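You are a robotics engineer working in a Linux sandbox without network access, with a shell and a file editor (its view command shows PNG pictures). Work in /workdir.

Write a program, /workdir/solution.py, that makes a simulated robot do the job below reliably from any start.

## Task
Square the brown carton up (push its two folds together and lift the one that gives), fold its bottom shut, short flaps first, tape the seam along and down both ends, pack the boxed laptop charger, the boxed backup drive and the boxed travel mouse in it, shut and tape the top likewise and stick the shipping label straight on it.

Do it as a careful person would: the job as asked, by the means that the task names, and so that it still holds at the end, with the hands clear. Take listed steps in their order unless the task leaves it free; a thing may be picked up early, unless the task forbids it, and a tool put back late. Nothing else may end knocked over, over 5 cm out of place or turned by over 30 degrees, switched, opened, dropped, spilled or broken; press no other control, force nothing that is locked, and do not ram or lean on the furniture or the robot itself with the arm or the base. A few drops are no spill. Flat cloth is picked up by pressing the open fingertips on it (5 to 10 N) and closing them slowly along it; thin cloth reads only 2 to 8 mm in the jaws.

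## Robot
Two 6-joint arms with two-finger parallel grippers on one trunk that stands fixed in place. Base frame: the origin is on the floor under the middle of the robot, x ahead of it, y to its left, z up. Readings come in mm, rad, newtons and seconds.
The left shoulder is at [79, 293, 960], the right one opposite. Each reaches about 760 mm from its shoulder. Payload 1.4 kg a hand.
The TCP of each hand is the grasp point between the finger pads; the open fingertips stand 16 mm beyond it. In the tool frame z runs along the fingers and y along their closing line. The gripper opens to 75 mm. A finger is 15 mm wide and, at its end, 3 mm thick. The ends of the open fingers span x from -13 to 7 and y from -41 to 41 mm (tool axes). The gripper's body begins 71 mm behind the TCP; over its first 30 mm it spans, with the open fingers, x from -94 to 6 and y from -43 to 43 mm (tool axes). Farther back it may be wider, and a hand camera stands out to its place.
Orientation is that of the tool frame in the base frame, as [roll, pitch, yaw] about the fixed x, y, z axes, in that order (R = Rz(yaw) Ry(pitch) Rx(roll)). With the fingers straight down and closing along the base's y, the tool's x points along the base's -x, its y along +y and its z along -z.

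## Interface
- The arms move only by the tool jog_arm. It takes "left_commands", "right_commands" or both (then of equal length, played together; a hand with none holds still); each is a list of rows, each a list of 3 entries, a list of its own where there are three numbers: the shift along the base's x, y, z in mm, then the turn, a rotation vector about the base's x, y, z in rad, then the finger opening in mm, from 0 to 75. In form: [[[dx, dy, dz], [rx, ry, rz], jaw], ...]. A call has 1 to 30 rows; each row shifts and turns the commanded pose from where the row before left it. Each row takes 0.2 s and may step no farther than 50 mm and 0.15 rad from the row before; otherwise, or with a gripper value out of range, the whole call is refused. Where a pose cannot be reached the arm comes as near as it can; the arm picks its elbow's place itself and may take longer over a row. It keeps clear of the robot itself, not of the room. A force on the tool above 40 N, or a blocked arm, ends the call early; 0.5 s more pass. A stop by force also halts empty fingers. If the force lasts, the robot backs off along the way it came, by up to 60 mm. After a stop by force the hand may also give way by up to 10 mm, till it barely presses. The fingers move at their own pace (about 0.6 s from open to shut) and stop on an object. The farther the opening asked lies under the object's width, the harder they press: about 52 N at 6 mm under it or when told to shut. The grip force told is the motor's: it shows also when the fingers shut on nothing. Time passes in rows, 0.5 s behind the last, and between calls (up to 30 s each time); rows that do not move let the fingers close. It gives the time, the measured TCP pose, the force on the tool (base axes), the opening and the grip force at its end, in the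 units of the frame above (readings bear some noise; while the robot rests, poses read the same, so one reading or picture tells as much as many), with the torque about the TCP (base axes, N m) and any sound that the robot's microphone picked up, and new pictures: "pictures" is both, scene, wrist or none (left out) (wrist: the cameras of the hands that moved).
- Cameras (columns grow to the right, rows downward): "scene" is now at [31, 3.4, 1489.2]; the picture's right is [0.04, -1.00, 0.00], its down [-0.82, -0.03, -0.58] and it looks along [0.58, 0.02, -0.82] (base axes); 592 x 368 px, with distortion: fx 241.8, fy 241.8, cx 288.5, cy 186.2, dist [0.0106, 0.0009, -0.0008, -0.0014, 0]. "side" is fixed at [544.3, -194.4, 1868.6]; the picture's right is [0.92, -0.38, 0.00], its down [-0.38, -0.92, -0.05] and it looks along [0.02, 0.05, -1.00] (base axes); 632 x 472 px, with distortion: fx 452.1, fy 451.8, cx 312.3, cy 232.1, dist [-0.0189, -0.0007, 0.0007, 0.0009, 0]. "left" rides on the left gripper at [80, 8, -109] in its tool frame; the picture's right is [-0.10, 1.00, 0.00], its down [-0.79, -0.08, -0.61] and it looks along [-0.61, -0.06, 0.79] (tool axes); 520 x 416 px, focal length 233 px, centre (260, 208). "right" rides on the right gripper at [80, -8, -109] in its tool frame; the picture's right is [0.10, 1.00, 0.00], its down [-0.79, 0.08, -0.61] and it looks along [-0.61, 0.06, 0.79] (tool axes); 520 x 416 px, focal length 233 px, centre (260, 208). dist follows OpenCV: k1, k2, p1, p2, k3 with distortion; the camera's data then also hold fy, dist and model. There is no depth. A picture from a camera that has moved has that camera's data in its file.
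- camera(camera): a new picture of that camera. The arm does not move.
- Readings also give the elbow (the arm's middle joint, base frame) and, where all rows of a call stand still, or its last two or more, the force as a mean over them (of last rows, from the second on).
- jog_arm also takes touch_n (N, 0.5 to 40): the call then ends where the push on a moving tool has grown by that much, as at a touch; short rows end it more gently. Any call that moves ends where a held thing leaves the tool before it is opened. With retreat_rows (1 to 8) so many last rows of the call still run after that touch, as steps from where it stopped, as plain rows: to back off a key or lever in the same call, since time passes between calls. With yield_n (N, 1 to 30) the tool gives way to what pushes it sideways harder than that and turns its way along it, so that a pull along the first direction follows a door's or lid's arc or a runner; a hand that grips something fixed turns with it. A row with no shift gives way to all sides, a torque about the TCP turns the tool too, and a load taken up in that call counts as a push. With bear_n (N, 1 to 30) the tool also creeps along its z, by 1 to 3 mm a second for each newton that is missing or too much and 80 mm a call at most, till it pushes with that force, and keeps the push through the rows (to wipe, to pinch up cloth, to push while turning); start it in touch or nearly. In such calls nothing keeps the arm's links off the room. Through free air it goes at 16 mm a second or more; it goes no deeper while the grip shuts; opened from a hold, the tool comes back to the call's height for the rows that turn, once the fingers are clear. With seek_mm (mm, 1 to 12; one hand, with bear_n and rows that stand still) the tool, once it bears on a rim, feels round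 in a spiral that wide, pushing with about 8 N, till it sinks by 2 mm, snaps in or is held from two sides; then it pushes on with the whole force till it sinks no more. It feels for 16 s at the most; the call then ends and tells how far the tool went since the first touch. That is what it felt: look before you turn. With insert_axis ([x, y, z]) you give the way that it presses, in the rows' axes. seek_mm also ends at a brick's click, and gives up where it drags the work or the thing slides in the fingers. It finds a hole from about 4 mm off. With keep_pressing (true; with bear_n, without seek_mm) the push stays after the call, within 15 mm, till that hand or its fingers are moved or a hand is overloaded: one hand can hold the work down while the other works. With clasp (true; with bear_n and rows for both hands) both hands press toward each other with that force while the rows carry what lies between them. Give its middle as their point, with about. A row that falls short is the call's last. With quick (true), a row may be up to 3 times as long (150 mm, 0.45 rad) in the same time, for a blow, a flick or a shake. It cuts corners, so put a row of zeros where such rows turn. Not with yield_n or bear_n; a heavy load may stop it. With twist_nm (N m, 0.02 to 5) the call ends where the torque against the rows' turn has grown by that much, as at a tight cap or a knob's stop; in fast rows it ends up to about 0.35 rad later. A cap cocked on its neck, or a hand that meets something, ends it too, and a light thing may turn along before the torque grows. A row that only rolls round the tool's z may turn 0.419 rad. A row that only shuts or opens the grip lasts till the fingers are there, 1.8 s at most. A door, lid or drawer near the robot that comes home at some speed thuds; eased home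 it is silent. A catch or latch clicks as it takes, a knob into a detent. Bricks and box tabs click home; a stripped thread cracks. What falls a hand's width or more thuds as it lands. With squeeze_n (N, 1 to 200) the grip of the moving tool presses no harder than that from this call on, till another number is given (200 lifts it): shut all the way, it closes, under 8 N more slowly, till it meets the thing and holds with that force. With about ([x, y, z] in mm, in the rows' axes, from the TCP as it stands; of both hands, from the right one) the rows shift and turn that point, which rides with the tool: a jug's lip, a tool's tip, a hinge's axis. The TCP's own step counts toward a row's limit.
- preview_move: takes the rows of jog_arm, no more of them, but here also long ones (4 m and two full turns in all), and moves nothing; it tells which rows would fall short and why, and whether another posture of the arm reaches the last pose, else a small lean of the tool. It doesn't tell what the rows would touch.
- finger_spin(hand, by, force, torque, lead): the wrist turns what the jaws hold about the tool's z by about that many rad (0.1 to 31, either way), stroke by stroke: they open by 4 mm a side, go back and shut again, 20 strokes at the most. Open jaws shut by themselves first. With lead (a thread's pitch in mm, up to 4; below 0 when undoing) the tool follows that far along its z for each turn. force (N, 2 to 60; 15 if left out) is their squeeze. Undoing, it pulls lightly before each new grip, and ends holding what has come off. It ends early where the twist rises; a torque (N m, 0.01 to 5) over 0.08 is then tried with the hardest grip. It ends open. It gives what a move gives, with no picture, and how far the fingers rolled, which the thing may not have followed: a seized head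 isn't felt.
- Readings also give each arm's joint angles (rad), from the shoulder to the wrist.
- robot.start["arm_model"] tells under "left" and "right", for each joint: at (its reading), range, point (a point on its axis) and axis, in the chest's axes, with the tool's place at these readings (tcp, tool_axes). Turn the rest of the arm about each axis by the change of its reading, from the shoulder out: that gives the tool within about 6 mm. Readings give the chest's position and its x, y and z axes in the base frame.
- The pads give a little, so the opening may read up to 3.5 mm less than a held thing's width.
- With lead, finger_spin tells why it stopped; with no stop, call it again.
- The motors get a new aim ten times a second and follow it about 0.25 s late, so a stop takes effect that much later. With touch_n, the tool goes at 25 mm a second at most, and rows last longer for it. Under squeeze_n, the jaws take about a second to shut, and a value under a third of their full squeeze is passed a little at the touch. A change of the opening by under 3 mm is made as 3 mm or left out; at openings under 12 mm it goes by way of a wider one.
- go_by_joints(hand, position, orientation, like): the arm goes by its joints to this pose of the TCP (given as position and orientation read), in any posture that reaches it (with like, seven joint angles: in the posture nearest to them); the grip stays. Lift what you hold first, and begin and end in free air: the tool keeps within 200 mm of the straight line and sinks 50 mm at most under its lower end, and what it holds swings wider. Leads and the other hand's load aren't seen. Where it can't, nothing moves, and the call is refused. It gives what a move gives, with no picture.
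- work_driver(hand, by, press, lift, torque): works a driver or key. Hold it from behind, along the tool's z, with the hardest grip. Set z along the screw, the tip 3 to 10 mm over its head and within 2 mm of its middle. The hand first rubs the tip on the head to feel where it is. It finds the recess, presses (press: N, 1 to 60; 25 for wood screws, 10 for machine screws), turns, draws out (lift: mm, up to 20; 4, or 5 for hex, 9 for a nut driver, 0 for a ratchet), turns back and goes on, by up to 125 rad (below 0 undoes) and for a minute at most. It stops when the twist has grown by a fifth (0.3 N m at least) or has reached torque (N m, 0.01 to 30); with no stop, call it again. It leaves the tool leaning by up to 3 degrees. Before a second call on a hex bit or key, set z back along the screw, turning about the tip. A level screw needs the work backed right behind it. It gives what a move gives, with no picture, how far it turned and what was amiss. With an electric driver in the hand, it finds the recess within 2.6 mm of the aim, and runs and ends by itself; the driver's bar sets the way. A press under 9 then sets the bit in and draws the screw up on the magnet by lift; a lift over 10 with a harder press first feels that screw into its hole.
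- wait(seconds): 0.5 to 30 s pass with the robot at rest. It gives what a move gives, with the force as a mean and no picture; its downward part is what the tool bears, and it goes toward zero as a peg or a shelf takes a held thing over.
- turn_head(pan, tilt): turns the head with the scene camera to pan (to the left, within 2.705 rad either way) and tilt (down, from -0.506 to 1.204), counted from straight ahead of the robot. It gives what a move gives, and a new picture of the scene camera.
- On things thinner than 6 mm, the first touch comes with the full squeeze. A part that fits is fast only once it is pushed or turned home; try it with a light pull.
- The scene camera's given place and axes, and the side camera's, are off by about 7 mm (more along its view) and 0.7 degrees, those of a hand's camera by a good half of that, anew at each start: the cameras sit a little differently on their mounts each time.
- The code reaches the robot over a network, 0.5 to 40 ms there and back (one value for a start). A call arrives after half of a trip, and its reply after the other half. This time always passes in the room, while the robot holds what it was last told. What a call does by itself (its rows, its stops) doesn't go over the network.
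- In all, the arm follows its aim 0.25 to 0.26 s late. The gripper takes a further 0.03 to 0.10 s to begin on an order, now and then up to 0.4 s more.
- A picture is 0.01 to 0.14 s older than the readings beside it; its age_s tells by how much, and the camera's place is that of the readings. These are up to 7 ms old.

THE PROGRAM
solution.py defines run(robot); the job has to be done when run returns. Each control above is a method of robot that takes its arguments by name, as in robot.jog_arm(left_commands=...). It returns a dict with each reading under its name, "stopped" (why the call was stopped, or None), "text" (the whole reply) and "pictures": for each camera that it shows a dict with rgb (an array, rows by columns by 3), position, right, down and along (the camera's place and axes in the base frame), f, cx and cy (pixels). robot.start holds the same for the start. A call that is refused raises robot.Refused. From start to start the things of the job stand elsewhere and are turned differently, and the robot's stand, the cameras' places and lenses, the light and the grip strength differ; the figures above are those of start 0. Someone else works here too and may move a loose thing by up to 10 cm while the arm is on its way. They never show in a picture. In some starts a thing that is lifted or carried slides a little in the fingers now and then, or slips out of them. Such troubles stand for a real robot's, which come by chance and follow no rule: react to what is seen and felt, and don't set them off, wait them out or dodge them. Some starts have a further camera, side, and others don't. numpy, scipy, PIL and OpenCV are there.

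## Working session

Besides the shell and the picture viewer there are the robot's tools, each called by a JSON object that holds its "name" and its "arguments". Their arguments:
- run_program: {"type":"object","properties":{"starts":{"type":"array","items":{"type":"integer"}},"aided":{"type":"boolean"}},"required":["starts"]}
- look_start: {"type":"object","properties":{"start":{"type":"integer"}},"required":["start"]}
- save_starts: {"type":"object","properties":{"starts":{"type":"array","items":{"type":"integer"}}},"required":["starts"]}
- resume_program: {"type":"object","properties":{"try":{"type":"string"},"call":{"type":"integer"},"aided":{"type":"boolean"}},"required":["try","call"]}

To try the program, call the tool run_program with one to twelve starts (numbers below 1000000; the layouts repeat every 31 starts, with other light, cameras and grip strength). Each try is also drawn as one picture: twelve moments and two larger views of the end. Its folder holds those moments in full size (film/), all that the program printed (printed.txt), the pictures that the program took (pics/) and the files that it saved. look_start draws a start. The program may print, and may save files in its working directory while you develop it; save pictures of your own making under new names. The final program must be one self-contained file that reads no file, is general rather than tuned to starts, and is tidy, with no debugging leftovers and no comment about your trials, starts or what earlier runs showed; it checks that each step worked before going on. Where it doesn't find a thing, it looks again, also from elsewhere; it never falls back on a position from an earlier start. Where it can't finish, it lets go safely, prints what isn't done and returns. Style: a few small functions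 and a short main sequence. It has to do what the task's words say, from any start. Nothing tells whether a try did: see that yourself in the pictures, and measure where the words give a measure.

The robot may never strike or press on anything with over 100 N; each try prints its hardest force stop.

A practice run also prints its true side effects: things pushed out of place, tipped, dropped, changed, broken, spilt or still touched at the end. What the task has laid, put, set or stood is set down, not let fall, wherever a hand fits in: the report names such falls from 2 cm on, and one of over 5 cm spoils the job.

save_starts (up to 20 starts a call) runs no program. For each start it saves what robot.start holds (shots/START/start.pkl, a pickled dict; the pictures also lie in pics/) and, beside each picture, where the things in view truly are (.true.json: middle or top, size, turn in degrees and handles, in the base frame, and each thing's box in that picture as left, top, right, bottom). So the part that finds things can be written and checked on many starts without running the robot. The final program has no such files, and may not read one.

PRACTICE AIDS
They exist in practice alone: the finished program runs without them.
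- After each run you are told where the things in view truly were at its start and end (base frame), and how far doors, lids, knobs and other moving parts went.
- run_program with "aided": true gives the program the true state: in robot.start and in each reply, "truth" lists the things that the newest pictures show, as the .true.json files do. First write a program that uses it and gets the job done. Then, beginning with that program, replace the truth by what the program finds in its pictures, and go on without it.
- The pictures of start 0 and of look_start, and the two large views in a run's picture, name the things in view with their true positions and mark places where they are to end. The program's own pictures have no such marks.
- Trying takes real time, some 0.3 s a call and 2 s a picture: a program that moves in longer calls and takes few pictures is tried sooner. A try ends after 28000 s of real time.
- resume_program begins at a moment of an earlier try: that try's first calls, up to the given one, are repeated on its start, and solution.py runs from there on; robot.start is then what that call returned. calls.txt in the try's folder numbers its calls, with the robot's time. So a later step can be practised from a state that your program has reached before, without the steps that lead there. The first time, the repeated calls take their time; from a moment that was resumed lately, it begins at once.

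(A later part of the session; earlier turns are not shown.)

```bash
cd /workdir; cat src/45_plan.py src/72_label.py src/90_main.py
```

```text
# ---------------------------------------------------------------- keeping clear

HAND_BALLS = np.array(
    [[x, side * y, 16 - 87 * t, 3 + 2 * t, side] for t in np.linspace(0.15, 1, 6) for side in (1, -1)
     for x in np.linspace(-9 - 81 * t, 3, 2 + int(4 * t)) for y in {2 + 3 * t, min(27 * t, 20)}]
    + [[x, y, z, 10, 0] for x in range(-84, 0, 20) for y in (-33, 0, 33) for z in (-81, -93)]
    + [[x, y, -72, 2, 0] for x in (-93, 5) for y in range(-42, 43, 21)]
    + [[x, 58 * side, -88, 10, -side] for x in (-84, -60) for side in (1, -1)]
    + [[-44, 0, z, 31, 0] for z in (-115, -140, -166)]
    + [[x, 0, -126, 6, 0] for x in range(0, 61, 15)] + [[86, 0, -124, 17, 0]], float)
RADII = np.r_[HAND_BALLS[:, 3], [28] * 2, [38, 42], [36] * 12]
BERTHS = np.r_[np.maximum(HAND_BALLS[:, 3] + 4, 1.65 * HAND_BALLS[:, 3] - 1), 36, 36, 50, 46, 46, 46, 50, 56, 70, 90, 112,
               112, 90, 80, 80, 80]
FROM_TIP = np.r_[np.clip((TIP[2] - HAND_BALLS[:, 2]) / 100, 0.15, 1), [1] * 16]
FURNITURE = [(Z[None], BENCH, True), (-Y[None], -ROOM_LEFT, False),
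             (*faces(slab('dark', np.array([40, 0, 770]), 138 * X, 448 * Y, 96 * Z)), False),
             (*faces(slab('dark', np.array([10, 0, 860]), 70 * X, 70 * Y, 700 * Z)), False)]


def balls(hand, aim, jaw):
    """Centres of balls that fill the hand and the arm, and the room to the joints' limits."""
    joints, room = inverse(hand, tcp_of(aim), aim.tool)
    points, _, axes = forward(hand, joints)
    local = HAND_BALLS[:, :3] + HAND_BALLS[:, 4:] * jaw / 2 * Y
    motor = points[4] + 0.19 * (points[3] - points[4]) + np.outer([52, 76], SIDE[hand] * axes[4])
    return np.vstack([tcp_of(aim) + local @ aim.tool.T, motor, np.linspace(points[4], points[3], 2),
                      np.linspace(points[3], points[2], 7), np.linspace(points[2], points[1], 5)]), room


def obstacles(bot, ignore=(), touched=()):
    """The faces of the things' solids, and whether the fingertips are meant to touch them."""
    return bot.fixtures + [(*faces(solid), name in touched) for name in bot.belief.shapes if name not in ('mat', *ignore)
                           for solid in bot.belief.solids(name)]


def gap_round(centres, walls, other):
    """The least clearance of an arm's balls from obstacles and from the other arm's balls."""
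    gaps = []
    for normals, offsets, touched in walls + FURNITURE:
        gap = (centres @ normals.T - offsets).max(1) - RADII
        gaps.append((gap + 2) / FROM_TIP if touched else gap)
    if other is not None:
        gaps.append((cdist(centres, other[0]) - BERTHS).min(1) - BERTHS)
    return np.min(gaps)


def ease(hand, aim, jaw, walls, other=None):
    """How freely the hand stands there: the least of its clearance (mm) and its joints' room."""
    centres, room = balls(hand, aim, jaw)
    return min(2 * room, gap_round(centres, walls, other))


def reach_left(bot, hand, aim, spare=0):
    """The room to the joints' limits of the arm as it truly stands, for an aim that lies farther ahead by spare."""
    return 2 * inverse(hand, tcp_of(aim) + spare * X - bot.belief[hand][6:9], aim.tool)[1]


def clearance(points, walls):
    return min((points @ normals.T - offsets).max(1).min() for normals, offsets, _ in walls)


def edge_points(solids):
    return np.vstack([row for solid in solids for row in np.linspace(solid.corners, np.roll(solid.corners, 1, 0), 9)])


def other_hand(hand):
    return HANDS[hand == 'left']


def best_of(options, scores, enough=np.inf):
    """The option whose least score is the highest, or the first that has enough; and that score."""
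    best, highest = None, -np.inf
    for option in options:
        least = enough
        for score in scores(option):
            least = min(least, score)
            if least <= highest:
                break
        else:
            best, highest = option, least
        if highest >= enough:
            break
    return best, highest


def choose(bot, hand, plans, scenes, beside=(None,), enough=25, needed=-8, spare=0):
    """The plan (a list of aims) whose tightest aim is the easiest; earlier plans win ties.

    scenes are the obstacles, and beside the other hand's aims, at each step of a plan. spare is reach kept in hand.
    """
    mate = other_hand(hand)
    others = [aim and balls(mate, aim, bot.jaws[mate] if aim.jaw is None else aim.jaw) for aim in beside]

    def eases(plan):
        jaw = bot.jaws[hand]
        yield from (reach_left(bot, hand, aim, spare) for aim in plan)
        for aim, walls, other in zip(plan, cycle(scenes), cycle(others)):
            jaw = jaw if aim.jaw is None else aim.jaw
            yield ease(hand, aim, jaw, walls, other)
    best, least = best_of(plans, eases, enough)
    bot.note('ease', hand, round(least), describe(best[0].tool))
    if least < needed:
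        raise NoRoom(f'the {hand} hand finds no room')
    return best


TOOLS = [reaching(heading, slope, roll) for slope in (60, 70, 50, 80, 40, 30, 20)
         for heading in range(-140, 141, 20) for roll in range(-180, 180, 30)]


def ways_between(hand, start, end):
    """Lists of joint angles to pass between two postures, the shortest first."""
    def above(joints):
        points, tool, _ = forward(hand, joints)
        lifted = [inverse(hand, points[-1] + up * Z - back * tool[:, 2], tool)[0]
                  for up, back in ((80, 0), (50, 60), (150, 30), (0, 60))]
        return [[], *([np.clip(q, JOINT_MIN + 0.1, JOINT_MAX - 0.1)] for q in lifted)]
    middles = [[], [(start + end) / 2 + [0, -0.3, -0.1, 0.2, 0, 0]], [(start + end) / 4 + REST / 2], [REST],
               [np.r_[q[0], REST[1:3], q[3:]] for q in (start, end)]]
    return sorted((a + b + c for a, b, c in product(above(start), middles, above(end))), key=len)


def go(bot, hand, goal):
    """Travel through free air to an aim or to joint angles, by the simplest way that is clear."""
    goal = goal if isinstance(goal, Aim) else aim_of(hand, goal)
    start, end = bot.joints(hand), inverse(hand, tcp_of(goal), goal.tool)[0]
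    walls, mate, jaw = obstacles(bot), other_hand(hand), bot.jaws[hand] if goal.jaw is None else goal.jaw
    other = balls(mate, bot.where(mate), bot.jaws[mate])

    def free(joints):
        aim = aim_of(hand, joints)
        return min(gap_round(balls(hand, aim, jaw)[0], walls, other),
                   clearance(tcp_of(aim) + bot.loads[hand].bulk @ aim.tool.T, walls + FURNITURE))
    ends = [(joints, free(joints)) for joints in (start, end)]

    @cache
    def spare(a, b):
        stops = np.linspace(a, b, int(abs(np.subtract(a, b)) @ JOINT_SWEEP / 25) + 3)[1:]
        return min(free(q) - min(20, *(gap + abs(q - there) @ JOINT_SWEEP / 12 for there, gap in ends)) for q in stops)

    def spares(way):
        stops = [tuple(q) for q in (start, *way, end)]
        return map(spare, stops, stops[1:])
    best, least = best_of(ways_between(hand, start, end), spares, -2)
    if least < -2: bot.note('way', hand, len(best), round(least), [round(gap) for _, gap in ends])  # DEV
    for joints in best:
        bot.travel(hold=0, **{hand: joints})
    bot.travel(**{hand: goal})
    if hand in bot.adrift or np.linalg.norm(bot.where(hand, goal.at).point - goal.point) > 14:
        bot.note('ANCHOR', hand, bot.where(hand, goal.at).point - goal.point)
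        bot.anchor(hand)


def pointing_at(hand, target, distance):
    """Aims from which the hand's camera has the target in the free half of its picture."""
    straight = heading_of(target - shoulder(hand))
    for slope in (55, 45, 65, 35, 80):
        for heading in straight - SIDE[hand] * np.array([25, 10, 40, -5]):
            tool = reaching(heading, slope)
            yield [Aim(target - tool @ [10, 0, distance], tool, 75)]


# ---------------------------------------------------------------- the label

LABEL_LONG, LABEL_WIDE, FEEDER_TOP, OFF_SEAM = 114.0, 76.0, 75.0, 18.0


def label_aim(point, heading, slope, grasp, jaw=None, along=2.0):
    """The hand on the end of a label that points along a heading and down; a place along the label is at point."""
    return Aim(point, reaching(heading, slope) @ grasp, jaw, at=along * grasp[2])


def peel_path(bot, grasp):
    origin, _, v = placed(bot.belief['feeder'])
    end, heading = origin - LABEL_LONG / 2 * v + FEEDER_TOP * Z, heading_of(v)
    return [label_aim(end + out * v + up * Z, heading, 20, grasp, jaw) for out, up, jaw in
            ((-56, 20, 30), (0, 0, 30), (-20, 6, 0), (-80, 46, 0), (-90, 110, 0))]


def on_top(bot, along, across, up=0.0):
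    """A point over the shut carton, measured from the middle of the label's place."""
    origin, u, v = placed(bot.belief['carton'])
    return origin + along * u + (OFF_SEAM + across) * v + (UPRIGHT + BOARD / 2 + up) * Z


def lay_path(bot, grasp):
    """Aims that touch the label's free end down, and then draw the open fingers off it."""
    heading = bot.belief['carton'][2] - 180
    return [label_aim(on_top(bot, back - LABEL_LONG / 2, 0, up), heading, slope, grasp, jaw, LABEL_LONG + 2)
            for back, up, slope, jaw in ((0, 50, 25, 0), (0, 8, 25, 0), (0, 0, 15, 0), (40, 8, 15, 12), (70, 50, 25, 12))]


def label_grasp(bot):
    grasps = [turn(Z, roll) @ turn(Y, lean) for lean in (0, 12, -12, 24, -24, 36, -36) for roll in (90, -90)]
    walls = obstacles(bot, touched=['feeder', 'carton'])
    aims = choose(bot, 'left', (peel_path(bot, grasp) + lay_path(bot, grasp) for grasp in grasps), [walls], enough=12)
    return reaching(bot.belief['feeder'][2] + 90, 20).T @ aims[0].tool


def take_label(bot):
    """Pinch the end of the label that overhangs the feeder, and draw it off; gives the grasp."""
    go(bot, 'right', REST)
    look_at(bot, 'left', on_bench(bot.belief['feeder'], FEEDER_TOP))
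    confirm(bot, 'feeder', 'left')
    grasp = label_grasp(bot)
    go(bot, 'left', peel_path(bot, grasp)[0])
    glance(bot, ['scene', 'left'], 'feeder', [3, 3, 2])
    aims = peel_path(bot, grasp)
    lead = bot.arrive('left', aims[1])
    bot.show('at label', 'left')
    bot.grip('left', 0)
    bot.move(5, left=aims[2]._replace(point=aims[2].point + lead))
    bot.move(8, left=aims[3:])
    outline = list(product((-LABEL_WIDE / 2, LABEL_WIDE / 2), (-10, 10), np.linspace(0, LABEL_LONG, 4)))
    bot.loads['left'] = Load(bulk=np.array(outline)[:, [1, 0, 2]] @ grasp)
    bot.show('label')
    return grasp


def dab(bot, aim):
    bot.move(15, hold=0, right=[aim._replace(point=aim.point + up * Z) for up in (10, 3)])
    bot.move(right=aim._replace(force=-12 * Z))
    bot.move(hold=0, right=aim._replace(point=aim.point + 10 * Z))


def stick_label(bot, grasp):
    """Lay the label along the seam, pin its free end, let go, and press it on all over."""
    go(bot, 'left', lay_path(bot, grasp)[0])
    glance(bot, CAMERAS, 'carton', [4, 4, 2, 0.3, 1, 1, 1, 1])
    aims, along = lay_path(bot, grasp), level(bot.belief['carton'][2])
    pin = choose(bot, 'right', ([Aim(on_top(bot, -38, 0, up), tool, 0) for up in (45, 12, 0)] for tool in TOOLS
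                                if tool[2, 2] < -0.7 and -0.2 < along @ tool[:, 2] < 0.3),
                 [obstacles(bot, touched=['carton'])], aims[2:3], 20)
    bot.move(10, left=aims[1])
    bot.arrive('left', aims[2], 8)
    bot.loads['left'] = Load()
    go(bot, 'right', pin[0])
    bot.move(8, right=pin[1:])
    bot.move(right=bot.shifted('right', force=-8 * Z))
    bot.show('pinned', 'left')
    bot.grip('left', 12)
    bot.move(8, left=aims[3:])
    bot.show('laid', 'left')
    go(bot, 'left', REST)
    bot.move(right=pin[0])
    spots = [(place, across) for place in (-19, 0, 19) for across in (0, 14, 28, -14, -28)]
    aims = choose(bot, 'right', ([Aim(on_top(bot, *spot), tool, 54) for spot in spots]
                                 for tool in straddling(along, (80, 70, 60))), [obstacles(bot, ['carton'])])
    go(bot, 'right', aims[0]._replace(point=aims[0].point + 45 * Z))
    for aim in aims:
        dab(bot, aim)
    withdraw(bot, 'right')
    go(bot, 'right', REST)


def label_carton(bot):
    stick_label(bot, persist(bot, 'feeder', ['left'], take_label))


# ---------------------------------------------------------------- the job

STEPS = [('find the things', survey),
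         ('square the carton up', square_up),
         ('stand it bottom up', stand_tube),
         ('fold the short bottom flaps', shut_short_flaps),
         ('fold the long bottom flaps', shut_long_flaps),
         ('tape the bottom', tape_seam),
         ('turn the carton over', turn_over),
         ('pack it', pack_all),
         ('fold the short top flaps', shut_short_flaps),
         ('fold the long top flaps', shut_long_flaps),
         ('tape the top', tape_seam),
         ('stick the label on', label_carton),
         ('put the tape gun back', lambda bot: persist(bot, 'gun', ['right'], return_gun))]


def run(robot):
    bot = Bot(robot)
    for done, (_, step) in enumerate(STEPS):
        try:
            step(bot)
        except Trouble as trouble:
            for hand in HANDS:
                succeeds(let_go, bot, hand)
            print(f'Stopped: {trouble}. Not done:', ', '.join(words for words, _ in STEPS[done:]))
            return
```

```bash
cd /workdir; cat src/60_gun.py src/61_slide.py src/62_square.py
```

```text
# ---------------------------------------------------------------- handling the tape gun

HANDLE, ROLLER, GUN_MIDDLE = np.array([[-106, -26.5, 0], [103, -60, 0], [-16, -6.5, 0]])
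OVERTURNED_HANDLE = np.array([-135, 26.5, -6])
GUN_WEIGHT, GUN_PARTS = 4.5, (((-60, 118), (-74, 54), (-30, 30)), ((-192, -60), (-38, -15), (-17, 17)))
CARRY_GRASPS, WORK_GRASP = [reaching(0, slope) for slope in (80, 70, 60, 90, 50, 40)], reaching(0, 73, 180)
PARKING = np.array([425, -605, 32])


def handle_of(bot):
    """Where the gun is taken as it lies, in its own axes."""
    return HANDLE if bot.belief.shapes['gun'] is gun_shape else OVERTURNED_HANDLE


def gun_aim(pose, grasp, lift=0.0, jaw=None, handle=HANDLE):
    """The hand round the handle of a gun that lies at pose."""
    axes = turn(Z, pose[2])
    return Aim(on_bench(pose, 29 + lift) + axes @ handle, axes @ grasp, jaw, at=ZERO)


def gun_load(grasp, handle):
    mirror, bulk = [1, -np.sign(handle[1]), 1], np.vstack([list(product(*part)) for part in GUN_PARTS])
    return Load(GUN_WEIGHT, (GUN_MIDDLE * mirror - handle) @ grasp, (bulk * mirror - handle) @ grasp)


def grip_gun(bot, grasp):
    handle = handle_of(bot)
    go(bot, 'right', gun_aim(bot.belief['gun'], grasp, 85, 60, handle))
    confirm(bot, 'gun', 'right')
    pose = bot.belief['gun']
    bot.homes.setdefault('gun', pose)
    bot.move(15, hold=0, right=gun_aim(pose, grasp, 40, None, handle))
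    bot.move(10, options=GENTLY, right=gun_aim(pose, grasp, 0, None, handle))
    if not 17 < bot.grip('right', 0) < 27:
        raise Trouble('the tape gun is not in the hand')
    bot.belief.drop('gun')
    bot.loads['right'] = gun_load(grasp, handle)


def lay_gun(bot, grasp, pose):
    bot.move(20, right=gun_aim(pose, grasp, 35))
    bot.move(8, right=gun_aim(pose, grasp, 1))
    bot.loads['right'] = Load()
    bot.move(hold=2, right=gun_aim(pose, grasp))
    bot.grip('right', 60)
    bot.belief.set('gun', pose, [4, 4, 3], gun_shape)
    bot.move(20, right=gun_aim(pose, grasp, 85))


def carry_grasp(bot, goals):
    """A grasp that suits the gun where it lies and at some goals."""
    poses = [bot.belief['gun'], *goals]
    plans = ([gun_aim(pose, grasp, lift, 60, handle_of(bot)) for pose in poses for lift in (0, 85)] for grasp in CARRY_GRASPS)
    return turn(Z, -poses[0][2]) @ choose(bot, 'right', plans, [obstacles(bot, ['gun'])], enough=10, needed=0)[0].tool


def spin_gun(bot):
    """Swing the gun's handle toward the robot with a fingertip; the gun pivots on its roll."""
    pose, handle = bot.belief['gun'], handle_of(bot)
    swing = np.clip(wrap(heading_of(on_bench(pose) - shoulder('right')) - pose[2]), -70, 70)
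    steps = [(0, 10, 75), (0, 10, 28), *((share, 0, 28) for share in np.linspace(0, 1, 5)), (1, 10, 75)]

    def path(tool, lever, beside):
        return [Aim(on_bench(pose, up) + turn(Z, pose[2] + share * swing)
                    @ [-lever, handle[1] + np.sign(swing) * (beside + off), handle[2]], tool, 0) for share, off, up in steps]
    scenes = [obstacles(bot, ['gun']) + [(*faces(solid), True) for solid in bot.belief.shapes['gun'](pose + share * swing * Z)]
              for share, _, _ in steps]
    aims = choose(bot, 'right', (path(*way) for way in product(TOOLS, (120, 85), (24, 34, 44))), scenes, enough=6, spare=25)
    go(bot, 'right', aims[0])
    bot.move(10, options=GENTLY, right=aims[1:])
    seek(bot, 'gun', ['right'])


def far_off(point):
    return np.linalg.norm((on_bench(point) - shoulder('right'))[:2]) > 615


def drag_gun(bot):
    """Pull the gun nearer: by the boss on its hub or, if it stands on edge, by the ends of its roller."""
    pose = bot.belief['gun']
    origin, u, w = placed(pose)
    if bot.belief.shapes['gun'] is on_edge_shape:
        tools = straddling(w, (140, 130, 150, 120, 160, 110), (0, 20, -20))
        holds = [Aim(origin + 75 * u - 2 * w + 147 * Z, tool, at=5 * Z) for tool in tools]
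    else:
        holds = [Aim(origin + 55 * Z, reaching(heading_of(origin - shoulder('right')) + off, slope), at=np.array([7, 0, 9]))
                 for slope in (45, 38, 32, 26) for off in (0, -20, 20)]
    pulls = [np.clip(on_bench(place) - origin, -190, 190) for place in ((530, -530), (560, -590))]
    paths = ([backed(hold, 55, 75), hold, *(hold._replace(point=hold.point + shift) for shift in (pull / 2, pull, pull + 60 * Z))]
             for pull in pulls for hold in holds)
    aims = choose(bot, 'right', paths, [obstacles(bot, ['gun'])], [bot.where('left')], enough=8, spare=10)
    go(bot, 'right', aims[0])
    bot.arrive('right', aims[1])
    if bot.grip('right', 0, 25) < 15:
        raise Trouble('the tape gun is not in the hand')
    bot.move(12, right=aims[2:4])
    bot.grip('right', 75)
    bot.move(15, right=aims[4])
    seek(bot, 'gun', ['right'])


def tip_gun(bot):
    """Push a gun that stands on edge over: onto its plate, unless it would then lie too far off."""
    pose = bot.belief['gun']
    origin, u, w = placed(pose)
    way = w if far_off(origin - 40 * w) and not far_off(origin + 80 * w) else -w
    walls = obstacles(bot, ['gun']) + [(*faces(slab('steel', origin + 70 * u + 90 * Z, 30 * u, 32 * w, 80 * Z)), False)]
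    paths = ([Aim(origin - 8 * u + ahead * way + up * Z, tool, 0) for ahead, up in ((-50, 150), (-50, 98), (35, 98), (10, 170))]
             for tool in TOOLS)
    aims = choose(bot, 'right', paths, [walls + obstacles(bot, touched=['gun'])] * 2 + [walls] * 2, enough=10, spare=25)
    go(bot, 'right', aims[0])
    bot.move(10, options=GENTLY, right=aims[1:])
    seek(bot, 'gun', ['right'])


def pick_gun(bot, *goals):
    """Take the gun up, after dragging or spinning it if it lies awkwardly; gives the grasp."""
    for _ in range(4):
        if succeeds(carry_grasp, bot, goals):
            break
        try:
            spin_gun(bot)
        except NoRoom:
            drag_gun(bot)
    grasp = carry_grasp(bot, goals)
    grip_gun(bot, grasp)
    bot.move(15, right=bot.shifted('right', 45 * Z))
    return grasp


def right_gun(bot):
    """Turn an overturned gun back: let it hang loosely by its handle, and swing the hand across it."""
    slope = np.arcsin(-pick_gun(bot)[2, 2])
    swing = [aim_of('right', np.array([-0.55, 0.45, 1.05, 1.47, np.pi / 2 + angle, np.pi / 2]))
             for angle in np.linspace(-min(slope, 1.4), 1.4, 7)]
    go(bot, 'right', swing[0])
    bot.grip('right', 0, 9)
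    bot.move(right=swing[1:])
    bot.grip('right', 0)
    bot.loads['right'] = gun_load(WORK_GRASP, OVERTURNED_HANDLE * [1, -1, 0])
    place = inboard(bot, PARKING, 85)
    go(bot, 'right', gun_aim(place, WORK_GRASP, 80))
    lay_gun(bot, WORK_GRASP, place)
    seek(bot, 'gun', ['right'])


def move_gun(bot, goal):
    """Carry the gun to a pose, unless it lies there."""
    if bot.belief.shapes['gun'] is on_edge_shape and far_off(bot.belief['gun']):
        with suppress(NoRoom):
            drag_gun(bot)
    if bot.belief.shapes['gun'] is on_edge_shape:
        tip_gun(bot)
    if bot.belief.shapes['gun'] is overturned_shape:
        right_gun(bot)
    if bot.belief.shapes['gun'] is not gun_shape:
        raise Trouble('the tape gun does not lie hub up')
    start = bot.belief['gun']
    if np.linalg.norm(np.r_[goal[:2] - start[:2], 2 * wrap(goal[2] - start[2])]) > 25:
        grasp = pick_gun(bot, goal)
        go(bot, 'right', gun_aim(goal, grasp, 60))
        lay_gun(bot, grasp, goal)


def park_gun(bot):
    """Lay the gun out of the carton's way, turned so that the hand can take it to work with it."""
    move_gun(bot, inboard(bot, PARKING, 85))


def return_gun(bot):
    move_gun(bot, bot.homes['gun'])
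    confirm(bot, 'gun', 'right')
    go(bot, 'right', REST)


# ---------------------------------------------------------------- sliding the flat carton within reach

FLAT_PLACES = np.array([[450, -128, -91], [445, -150, -92], [438, -172, -93], [408, -112, -106]])
FLAT_HALF, GYRATION = ((LONG + SHORT) / 2 + 2, WALL / 2 + FLAP), 115.0


def flat_middle(pose):
    return on_bench(pose) + SHORT / 2 * level(pose[2])


def astray(pose, goal):
    """How far the flat carton is from a goal; too near counts more, since there is no room to push it away."""
    miss = flat_middle(pose) - flat_middle(goal)
    return np.linalg.norm(np.r_[miss, 3.5 * wrap(pose[2] - goal[2])]) + 3 * max(0, -12 - miss[0])


def slid(pose, side, lever, distance):
    """The flat carton's pose once it has been pushed on one of its sides, off the middle by a lever."""
    spin = -np.degrees(lever * distance / GYRATION ** 2)
    middle = flat_middle(pose) + distance * np.sinc(spin / 360) * level(pose[2] + 90 * side + spin / 2)
    return np.r_[(middle - SHORT / 2 * level(pose[2] + spin))[:2], pose[2] + spin]


def stroke_paths(hand, pose, side, lever, distance):
    """Ways for the fingertips, open or shut, to skim over the bench and push the flat carton's edge."""
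    inward, along = level(pose[2] + 90 * side), level(pose[2] + 90 * side + 90)
    edge = flat_middle(pose) - FLAT_HALF[side % 2] * inward + lever * along
    poses = [slid(pose, side, lever, share * distance) for share in (0, 0.33, 0.67, 1)]
    straight = heading_of(edge - shoulder(hand))
    hands = [(tool, 75) for tool in straddling(along, (90, 105, 80, 120, 60, 130, 50))]
    hands += [(reaching(straight + off, slope, roll), 0) for slope in (85, 65, 45) for off in (0, 35, -35) for roll in (0, 90, -90)]
    for tool, jaw in hands:
        if tool[:, 0] @ inward > -0.4 or tool[:, 2] @ inward > -0.1:
            touch = Aim(edge + 3.5 * Z, tool, jaw, at=foremost(tool, 0.3 * inward - Z))
            clear = [touch._replace(point=touch.point - back * inward + up * Z) for back, up in ((36, 50), (36, 7), (22, 0))]
            yield clear + [carried(touch, pose, there) for there in poses] + [carried(clear[0], pose, poses[-1])]


def plan_stroke(bot, goal):
    """The hand and its aims for the best push that is free to be made."""
    pose, walls = bot.belief['carton'], obstacles(bot, ['carton'])
    pushes = [(side, share * (FLAT_HALF[1 - side % 2] - 48), distance) for side in range(4)
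              for share in np.linspace(-1, 1, 9) for distance in (12, 20, 32, 48, 70)]
    for push in sorted(pushes, key=lambda push: astray(slid(pose, *push), goal))[:80]:
        swept = edge_points(solid for share in (0.5, 1) for solid in flat_shape(slid(pose, *push[:2], share * push[2])))
        for hand in HANDS[::-1] if clearance(swept, walls) > 8 else ():
            aims, least = best_of(stroke_paths(hand, pose, *push), lambda aims: (ease(hand, aim, aim.jaw, walls) for aim in aims), 9)
            if least > 4:
                bot.note('push', np.round(push), hand, aims[0].jaw, describe(aims[0].tool), round(least), slid(pose, *push))
                return hand, aims
    raise Trouble('there is no room to slide the carton')


def slide_flat(bot):
    """Push the flat carton about till both hands can reach its folds."""
    walls = obstacles(bot, ['carton'])

    def room(place):
        yield max(ease('left', aims[-1], 0, walls) for aims in stop_paths(place + 14 * Y))
        yield clearance(edge_points(tube_shape([*(place + 20 * Y), 135])[-1:]), walls) - 10
        yield 5 * clearance(edge_points(flat_shape(place)), walls)
    goal = best_of(FLAT_PLACES, room, 8)[0]
    for _ in range(10):
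        if astray(bot.belief['carton'], goal) < 22:
            return
        hand, aims = plan_stroke(bot, goal)
        go(bot, other_hand(hand), REST)
        go(bot, hand, aims[0])
        confirm(bot, 'carton', hand)
        bot.move(12, hold=0, **{hand: aims[1:3]})
        bot.move(7, **{hand: aims[3:-1]})
        bot.move(15, **{hand: aims[-1]})
        views = [bot.snap(hand)]
        go(bot, hand, REST)
        views.append(bot.snap('scene'))
        find(bot, views, 'carton')
        refine(bot.belief, views, (14, 9, 6, 4))
    raise Trouble('the flat carton does not come to its place')


# ---------------------------------------------------------------- squaring the carton up

def lower_tip(tool, jaw):
    return TIP - (jaw / 2 + 3) * Y * np.sign(tool[2, 1])


def toward_low_fold(pose, slope):
    """Frame of the right hand as it works on the high fold."""
    heading = min(pose[2] + 180, 72)
    return frame(mix(level(heading), -Z, slope), level(heading + 90))


def stop_paths(pose):
    _, u, v = placed(pose)
    for off, place in product((0, 15, 30), (0, -15, 15, -30, 30)):
        tool = frame(mix(mix(u, v, off), -Z, 55), -v)
        foot = on_bench(pose) - (LONG / 2 + 11 + off / 6) * u + place * v
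        yield [Aim(foot + up * Z, tool, 0, at=lower_tip(tool, 0)) for up in (70, 6, 0)]


def stop_low_fold(bot):
    """Stand the left fingertips on the bench, as a stop for the low fold."""
    go(bot, 'right', REST)
    before = bot.belief['carton']
    aims = choose(bot, 'left', stop_paths(before), [obstacles(bot, ['carton'])], enough=10)
    go(bot, 'left', aims[0])
    confirm(bot, 'carton', 'left')
    _, low, stop = (carried(aim, before, bot.belief['carton']) for aim in aims)
    bot.move(15, left=low)
    bot.move(5, left=stop._replace(force=-3 * Z))
    bot.move(left=stop._replace(force=6 * level(before[2]) - 16 * Z))


def crack(bot, push):
    """Push the high fold toward the stop with a finger's edge, and lift it till the carton gives."""
    pose = [*bot.belief['carton'][:3], 2]
    u = level(pose[2])
    high, tool = creases(pose)[2], toward_low_fold(pose, 55)
    under = lower_tip(tool, 0)
    edge, beside = 2 * TIP - under, on_bench(high + 18 * u)
    go(bot, 'right', Aim(beside + 70 * Z, tool, 0, at=under))
    bot.move(15, right=Aim(beside + 6 * Z, tool, at=under))
    bot.move(5, right=Aim(beside - 3 * Z, tool, None, -2 * Z, under))
    height = high[2] + 0.5 + bot.where('right', under).point[2] - BENCH
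    for _ in range(4):
        bot.move(12, hold=0, right=Aim(high + 30 * u + Z, tool, at=edge))
        bot.move(7, right=[Aim(high + out * u, tool, at=edge) for out in (25, -20)])
        miss = bot.where('right', edge).point[2] - height
        if abs(miss) < 1.3:
            break
        high[2] -= 0.8 * miss
    for force in (7, 14, push):
        start = bot.where('right', edge).point
        start += np.cross(u, np.cross(bot.aims['right'].point - start, u))
        bot.move(right=Aim(start, tool, None, -force * u - Z, edge))
    for angle in (8, 14, 20, 26, 36, 46):
        given = np.linalg.norm(bot.where('right', edge).point - start + 360 * u) < 349
        if angle < 30 or given:
            point = start + SHORT * (mix(u, Z, angle) - mix(u, Z, 2))
            bot.move(8, right=Aim(point, tool, None, -(6 if given else push) * mix(u, Z, angle / 2.5), edge))
    bot.move(12, right=Aim(start + 8 * u + 25 * Z, tool, at=edge))
    bot.move(right=Aim(start + 30 * u + 80 * Z, tool, 44, at=edge))
    bot.belief.set('carton', [*pose[:3], 16 if given else 2], [1] * 4, tube_shape)
    glance(bot, ['right'], 'carton', [5, 5, 2, 6], (30, 20, 12, 6, 4))
    bot.note('cracked', given, bot.belief['carton'])
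    if bot.belief['carton'][3] < 5:
        raise Trouble('the carton does not give')


def fold_over(bot):
    """Fork the high fold and swing it up and well past square, so that it springs back to square."""
    pose, slope, jaw = bot.belief['carton'], 62, 44
    u, foot, tool = level(pose[2]), creases(pose)[1], toward_low_fold(pose, slope)

    def fork(angle, force, clear=ZERO):
        corner = foot + SHORT * mix(u, Z, angle) + 2 * (u + Z)
        point = corner - jaw * np.cos(np.radians(slope)) * (Z + u / np.tan(np.radians(max(slope, angle))))
        return Aim(np.maximum(point, on_bench(point, 6)) + clear, tool, jaw, force, lower_tip(tool, jaw - 6))
    bot.move(15, right=[fork(pose[3], ZERO, 30 * u + 40 * Z), fork(pose[3], ZERO, 30 * u + 6 * Z),
                        fork(pose[3], ZERO, 5 * Z)])
    bot.show('forked')
    bot.move(10, right=[fork(angle, -4 * u, 4 * Z) for angle in np.linspace(pose[3], 75, 5)[1:]]
             + [fork(88, -4 * u - 8 * Z), fork(97, -4 * u - 15 * Z)])
    bot.show('up')
    bot.move(left=bot.shifted('left', -6 * u + 4 * Z, force=ZERO))
    bot.move(left=bot.shifted('left', -70 * u + 100 * Z))
    go(bot, 'left', REST)
    succeeds(partial(bot.move, 10, hold=8, right=[fork(angle, -2 * u - 11 * Z) for angle in (105, 120, 130, 138)]))
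    bot.show('over')
    bot.move(12, right=[fork(angle, -6 * Z) for angle in (125, 110, 95)] + [fork(88, ZERO)])
    bot.move(15, right=bot.shifted('right', 60 * u + 45 * Z))
    bot.show('let go')
    bot.belief.mean[bot.belief.slots['carton'][3]] = 87
    watch_carton(bot, [10, 10, 5, 5])


def open_fold(bot, pushes):
    slide_flat(bot)
    stop_low_fold(bot)
    crack(bot, next(pushes))


def square_up(bot):
    persist(bot, 'gun', ['right'], park_gun)
    persist(bot, 'carton', HANDS, open_fold, cycle((22, 25, 28)), tries=6)
    fold_over(bot)


def tip_up(bot, hinge, ahead, place, height):
    """Lift the lying carton by the upper long flap that points at the robot, and stand it on its far end.

    height is that of the flap's hinge once the carton stands.
    """
    onward, width = level(place[2] - 90), SHORT + 1.5 * BOARD

    def tilted(angle):
        return on_bench(place) + (26 - width / 2) * onward + turn(np.cross(onward, Z), angle) @ (width * onward + height * Z)
    stages = [(hinge - 85 * ahead + 30 * Z, ahead, 35), (hinge - 75 * ahead - 12 * Z, ahead, 32),
              (hinge - 12 * Z, ahead, 32), (hinge, ahead, 32), (hinge + 50 * Z + 10 * ahead, ahead, 55),
              (tilted(35) + 16 * Z, onward, 72), *((tilted(angle), onward, 72) for angle in (31, 20, 11, 1)),
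              (tilted(1) + 70 * Z - 45 * onward, onward, 72)]

    def path(lean, side):
        return [Aim(hinge - 42 * mix(way, -Z, slope), frame(mix(mix(way, -Z, slope), np.cross(way, Z), lean),
                                                            side * np.cross(way, Z)), at=ZERO) for hinge, way, slope in stages]
    go(bot, 'left', REST)
    aims = choose(bot, 'right', (path(lean, side) for lean in (0, 15, -15) for side in (1, -1)),
                  [obstacles(bot, ['carton'])], enough=12)
    go(bot, 'right', aims[0]._replace(jaw=75))
    bot.move(15, right=aims[1:4])
    if not 0.7 < bot.grip('right', 0) < 8:
        raise Trouble('the flap is not in the fingers')
    bot.move(12, right=aims[4])
    bot.move(12, hold=2, right=aims[5])
    bot.move(8, right=aims[6:8])
    bot.grip('right', 30)
    bot.move(8, right=aims[8:10])
    bot.grip('right', 45)
    bot.move(15, right=aims[10])
    bot.belief.set('carton', [*place, 0, 0, 0, 0, -5], [1] * 8, partial(box_shape, height))


def work_place(bot):
    """Where the carton is folded and taped: well on the bench, and with room for the gun before the leaflet."""
    place = inboard(bot, np.array([462, -170, 132]), 120)
    gun = on_bench(place, 55) - 255 * level(place[2]) + np.outer((-30, 30), level(place[2] + 90))
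    while clearance(gun, bot.fixtures) < 8:
        place, gun = place - 5 * bot.edge[0], gun - 5 * bot.edge[0]
    return place


def stand_tube(bot):
    """Stand the squared carton on its top flaps; it sways as it is set down."""
    pose, place = bot.belief['carton'], work_place(bot)
    ahead, sway = placed(pose)[2], -30 * level(place[2])
    hinge = np.mean(creases(pose)[2:], 0) + BOARD / 2 * Z - WALL / 2 * ahead
    tip_up(bot, hinge, ahead, place + sway, UPSIDE_DOWN)
    bot.belief.mean[bot.belief.slots['carton'][:3]] = place
    watch_carton(bot, [15, 15, 8, 8, 5, 5, 5, 10])
```

```bash
cd /workdir; cat src/64_flaps.py
```

```text
# ---------------------------------------------------------------- folding flaps

LEFT_END, RIGHT_END, NEAR, FAR = range(4)
CREASING = (14, 27, 40, 58, 76, 60, 46)
LEANS = {'left': (80, 60, 50, 40, 30, 20, 10, 0), 'right': (-25, -15, -35, -5)}


def rim(bot):
    return bot.belief.shapes['carton'].args[0]


def hinge(bot, flap):
    return hinges(rim(bot), bot.belief['carton'])[flap]


def on_flap(bot, flap, angle, reach, along, off):
    """A point off the middle plane of an upper flap that is folded in by an angle."""
    middle, half, inward = hinge(bot, flap)
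    return middle + along * unit(half) + reach * mix(Z, inward, angle) + off * mix(-inward, Z, angle)


def scene_with(bot, angles, touched=(), held=None):
    """The obstacles as they are once some flaps stand at other angles, without a flap that is held."""
    pose = bot.belief['carton']
    pose[4 + np.array(list(angles), int)] = list(angles.values())
    return obstacles(bot, ['carton']) + [(*faces(solid), k // 2 in touched)
                                         for k, solid in enumerate(box_shape(rim(bot), pose)) if (k - 1) / 2 != held]


def believe_flaps(bot, angles):
    for flap, angle in angles.items():
        bot.belief.mean[bot.belief.slots['carton'][4 + flap]] = angle


def wall_pose(bot, flap):
    middle, half, _ = hinge(bot, flap)
    return [*middle[:2], heading_of(half)]


def carried(aim, start, goal):
    """An aim that rides with a thing from one pose on the bench to another."""
    spin = turn(Z, goal[2] - start[2])
    return aim._replace(point=on_bench(goal) + spin @ (aim.point - on_bench(start)), tool=spin @ aim.tool)


def believe_near_wall(bot, wall, skew):
    middle = on_bench(wall) + (SHORT + BOARD) / 2 * level(wall[2] - 90 + skew)
    bot.belief.mean[bot.belief.slots['carton'][:4]] = *middle[:2], wall[2], skew


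def pinch_flap(bot, hand, flap, angles=(), reach=58, shared=2, others={}):
    """Pinch a long flap at the hand's own end and bear down; gives aims that swing it through some angles.

    The other hand stays where it is for the first few of the steps. It is then away, and other
    flaps may be at other angles.
    """
    _, half, inward = hinge(bot, flap)
    own, now = SIDE[hand] * unit(half), bot.belief['carton'][4 + flap]
    angles = [now, now, *angles]

    def path(lean, side, place):
        aims = [Aim(on_flap(bot, flap, angle, reach, SIDE[hand] * place, 0),
                    frame(-mix(mix(Z, inward, angle), own, lean), side * own), 9, at=ZERO) for angle in angles]
        return [backed(aims[0], 65, 30), backed(aims[0], 0, 30), *aims[2:], slid_off(aims[-1], 14)]
    first, then = (scene_with(bot, changes, [flap, LEFT_END, RIGHT_END], flap) for changes in ({}, others))
    aims = choose(bot, hand, (path(lean, side, place) for place in (85, 75, 65, 55) for lean in LEANS[hand]
                              for side in (1, -1)), [first] * shared + [then] * len(angles),
                  [bot.where(other_hand(hand))] * shared + [None] * len(angles), 14)
    aims = approach(bot, hand, flap, aims)
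    bot.move(12, **{hand: aims[:2]})
    if not 0.7 < bot.grip(hand, 0) < 8:
        raise Trouble('the flap is not in the fingers')
    bot.move(**{hand: bot.shifted(hand, force=-3 * Z)})
    return [aim._replace(jaw=None, force=-3 * Z) for aim in aims[2:-1]]


def slid_off(aim, jaw=None):
    """The fingertips drawn back along the fingers; a hand that lies low raises its wrist meanwhile."""
    fingers = aim.tool[:, 2]
    return Aim(tcp_of(aim) + aim.tool @ TIP - 55 * fingers,
               turn(unit(np.cross(Z, fingers)), 20 * (fingers[2] > -0.4)) @ aim.tool, jaw)


def withdraw(bot, hand, jaw=None):
    """Ease off, open the jaws if told or else lift them, and draw the hand back."""
    lift = (0 if jaw else 15) * Z
    bot.move(8, hold=3 if jaw else 1, **{hand: bot.shifted(hand, lift, force=ZERO, jaw=jaw)})
    bot.move(15, **{hand: slid_off(bot.shifted(hand, lift))})


def flap_path(bot, hand, flap, angles, ways, tools, jaw=0, others={}, beside=(), rising=0, push=3):
    """Aims that swing a flap through some angles with a fingertip, by the clearest of the tools and ways.

    A way is the reach from the hinge and the place along it, for all angles or for each. With open
    jaws the flap stands between the fingers, and the outer finger pushes it. The last aim also has
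    to suit the angles of other flaps, and later aims of the other hand, if these are given. The fingers
    get steeper by rising as the flap goes down.
    """
    inward, now = hinge(bot, flap)[2], bot.belief['carton'][4 + flap]
    steps = [(now, 0, 30, 45 if jaw else 10), (now, 0, 25, 0), (now, 0, 4, 0)]
    steps += [(angle, k, 2, 0) for k, angle in enumerate(angles)]

    def path(tool, way):
        tip = TIP - jaw / 2 * Y * np.sign(inward @ tool[:, 1])
        reach, place, _ = np.broadcast_arrays(*way, angles)
        upright = unit(np.cross(Z, tool[:, 2]))
        return [Aim(on_flap(bot, flap, angle, reach[k], place[k], off) + lift * Z,
                    turn(upright, rising * np.clip(angle / 70, 0, 1)) @ tool, jaw,
                    push * (off == 2) * mix(inward, -Z, angle), tip) for angle, k, off, lift in steps]
    scenes = [scene_with(bot, {flap: step[0]}, [flap]) for step in steps[:-1]]
    scenes.append(scene_with(bot, {flap: angles[-1], **others}, range(max(flap, RIGHT_END) + 1 + (flap == NEAR))))
    paths = (aims + aims[-1:] * len(beside) for tool in tools for way in ways for aims in [path(tool, way)])
    return choose(bot, hand, paths, scenes + scenes[-1:] * len(beside),
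                  [bot.where(other_hand(hand))] * len(steps) + list(beside), 20)[:len(steps)]


def approach(bot, hand, flap, aims):
    """Go to the first of some aims at a flap and look at the carton; gives the aims as they should then be."""
    go(bot, hand, aims[0])
    before = wall_pose(bot, flap)
    check_carton(bot)
    return [carried(aim, before, wall_pose(bot, flap)) for aim in aims]


def check_carton(bot):
    glance(bot, CAMERAS, 'carton', [7, 7, 3, 2, 5, 5, 3, 3], (26, 18, 12, 7, 4))


def press_flap(bot, hand, flap, angles, *plan, **options):
    """Swing a short flap down, which squares the carton; if the tip is held up on the way, draw back and begin anew."""
    for _ in range(3):
        skew = bot.belief['carton'][3]
        believe_near_wall(bot, wall_pose(bot, NEAR), 0)
        aims = flap_path(bot, hand, flap, angles, *plan, **options)
        believe_near_wall(bot, wall_pose(bot, NEAR), skew)
        aims = approach(bot, hand, NEAR, aims)
        bot.move(10, **{hand: aims[:3]})
        miss = bot.follow(hand, aims[3:])
        bot.show(hand)
        if np.hypot(*miss[:2]) < 14 and -9 < miss[2] < 18:
            believe_near_wall(bot, wall_pose(bot, NEAR), 0)
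            return believe_flaps(bot, {flap: angles[-1]})
        bot.note('RETRY press', flap, miss)
        withdraw(bot, hand)
    raise Trouble('a flap does not go down')


def straddling(closing, slopes, twists=(0,)):
    """Tool frames whose jaws close along a level direction."""
    ahead = np.cross(closing, Z)
    return [frame(fingers, side * np.cross(turn(Z, twist) @ closing, fingers)) for twist in twists for slope in slopes
            for fingers in [turn(Z, twist) @ mix(ahead, -Z, slope)] for side in (1, -1)]


def draw_to(bot, place, aims):
    """Draw the carton to a place by the near flap, which the left hand holds; gives its aims as they are there."""
    wall = [*(on_bench(place) + (SHORT + BOARD) / 2 * level(place[2] + 90))[:2], place[2]]
    aims = [carried(aim, wall_pose(bot, NEAR), wall) for aim in aims]
    bot.move(6, 0.04, left=[bot.shifted('left', force=ZERO), aims[0]._replace(force=ZERO)])
    believe_near_wall(bot, wall, bot.belief['carton'][3])
    return aims


def stands(bot, flap):
    """Whether the head sees card where a flap would be if it stood upright."""
    view = bot.snap('scene')
    points = np.array([[on_flap(bot, flap, 0, reach, along, 0) for along in range(-40, 41, 10)] for reach in (45, 55, 65)])
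    bot.note('stands', view.sample(view.masks['card'], points).mean())
    return view.sample(view.masks['card'], points).mean() > 0.5


def crease_right_flap(bot):
    """Turn the right end toward the right hand by the near flap, and crease it; tells whether it stays half folded.

    The near flap is held clear of the short ones. A packed carton is heavy enough to have it bent out for good.
    """
    go(bot, 'right', REST)
    place = work_place(bot)
    turned = place + [-18, 20, -28]
    aims = draw_to(bot, turned, pinch_flap(bot, 'left', NEAR, (0, -12, -20, -8) if rim(bot) == UPRIGHT else (0, -4), 65, 3))
    bot.show('drawn')
    bot.move(8, left=aims[1:])
    bot.show('bent')
    believe_flaps(bot, {NEAR: -4})
    glance(bot, ['scene', 'left'], 'carton', [7, 7, 3, 8, 5, 5, 3, 3], (26, 18, 12, 7, 4))
    press_flap(bot, 'right', RIGHT_END, (22, 45, 70, 90), [((66, 61, 55, 50), (-54, -47, -40, -35))],
               [reaching(turned[2] - off, slope, roll) for slope in (60, 50) for off in range(10, 71, 10)
                for roll in range(0, 91, 15)], rising=12)
    bot.move(15, right=bot.shifted('right', 70 * Z - 50 * level(turned[2]), force=ZERO))
    believe_flaps(bot, {RIGHT_END: 42})
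    go(bot, 'right', REST)
    draw_to(bot, place, aims)
    withdraw(bot, 'left', 30)
    go(bot, 'left', REST)
    believe_flaps(bot, {NEAR: -2})
    bot.show('free')
    if not stands(bot, RIGHT_END):
        return True
    believe_flaps(bot, {RIGHT_END: 0})
    watch_carton(bot, [15, 15, 8, 10, 5, 5, 5, 5])
    return False


def shut_short_flaps(bot):
    """Fold the short flaps, each while the other hand holds the near flap; the right hand ends on both."""
    if not any(crease_right_flap(bot) for _ in range(3)):
        raise Trouble('a short flap does not crease')
    heading = bot.belief['carton'][2]
    bot.move(right=pinch_flap(bot, 'right', NEAR, (-7,))[0]._replace(force=-8 * Z))
    believe_flaps(bot, {NEAR: -6})
    press_flap(bot, 'left', LEFT_END, (22, 45, 70, 90), [((65, 61, 55, 45), (-52, -47, -40, -35))],
               [reaching(heading - off, slope, roll) for slope in (40, 45, 50) for off in (190, 200, 180, 210)
                for roll in (-90, 90, -60, 60)], push=4)
    withdraw(bot, 'right', 30)
    believe_flaps(bot, {NEAR: -2, RIGHT_END: 40})
    press_flap(bot, 'right', RIGHT_END, (52, 65, 78, 92), [((64, 66, 68, 68), s) for s in (-25, -30, -20, -15, -10)],
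               straddling(level(heading), (70, 75, 65, 80, 85)), 75, {FAR: 40})
    withdraw(bot, 'left')
    bot.show('covered')


def set_crease(bot, flap, aims):
    """Hold a pinched long flap right in till its crease has set, and let it go half folded."""
    bot.move(hold=35, left=aims[0])
    bot.show('held')
    bot.move(6, left=aims[1:])
    believe_flaps(bot, {flap: 38})
    withdraw(bot, 'left', 30)
    bot.show('creased')


def crease_far_flap(bot):
    """Fold the far flap over the short ones and draw the carton to its place by it; half folded, it keeps them down.

    While the flap is right in, the carton stands a little farther out, to keep the wrist off the robot's body.
    """
    aims, place = pinch_flap(bot, 'left', FAR, CREASING, shared=5), work_place(bot)
    bot.move(10, left=aims[:3])
    withdraw(bot, 'right')
    go(bot, 'right', REST)
    aims = [carried(aim, bot.belief['carton'], place + out * X) for aim, out in zip(aims[3:], (12, 18, 12, 0))]
    bot.move(6, left=aims[:2])
    set_crease(bot, FAR, aims[1:])
    bot.belief.mean[bot.belief.slots['carton'][:3]] = place
    believe_flaps(bot, {LEFT_END: 85, RIGHT_END: 85})


def crease_near_flap(bot):
    aims = draw_to(bot, work_place(bot), pinch_flap(bot, 'left', NEAR, CREASING))
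    bot.move(10, left=aims[:5])
    set_crease(bot, NEAR, aims[4:])


def press_long_flaps(bot):
    """Press both half-folded long flaps down at once, with a fingertip on each; tells whether both bear the hand."""
    angles = (45, 56, 68, 80, 90)

    def path(tool):
        edges = [on_flap(bot, flap, bot.belief['carton'][4 + flap], FLAP, 50, 0) for flap in (NEAR, FAR)]
        aims = [Aim(np.mean(edges, 0) + up * Z, tool, 75) for up in (50, 14, -8)]
        for angle in angles:
            near, far = (on_flap(bot, flap, angle, 55, 50, 2) for flap in (NEAR, FAR))
            aims.append(Aim((near + far) / 2, tool, min(75, np.linalg.norm(near - far)), (45 - angle) / 3.5 * Z))
        return aims
    tools = straddling(level(bot.belief['carton'][2] - 90), (50, 40, 60, 30), (0, 10, 20, -10))
    scenes = [scene_with(bot, {NEAR: angle, FAR: angle}, range(4)) for angle in (40, 40, 40, *angles)]
    hover = choose(bot, 'left', map(path, tools), scenes, enough=12)[0]
    go(bot, 'left', hover)
    check_carton(bot)
    aims = path(hover.tool)
    lead = bot.arrive('left', aims[1])
    bot.move(10, hold=0, left=aims[2]._replace(point=aims[2].point + lead))
    miss = bot.follow('left', aims[3:])
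    bot.note('pressed', miss)
    if np.hypot(*miss[:2]) < 12 and -5 < miss[2] < 15:
        believe_flaps(bot, dict.fromkeys(range(4), 90))
        return True
    bot.note('RETRY press long')
    bot.move(10, left=aims[-2::-1])
    watch_carton(bot, [25, 25, 8, 1, 5, 5, 5, 5])
    return False


def press_until_shut(bot):
    for _ in range(3):
        if press_long_flaps(bot):
            return
        crease_near_flap(bot)
    raise Trouble('the long flaps do not go down')


def shut_long_flaps(bot):
    """Crease each long flap, then press both down; the left hand ends on them."""
    crease_far_flap(bot)
    crease_near_flap(bot)
    press_until_shut(bot)
```

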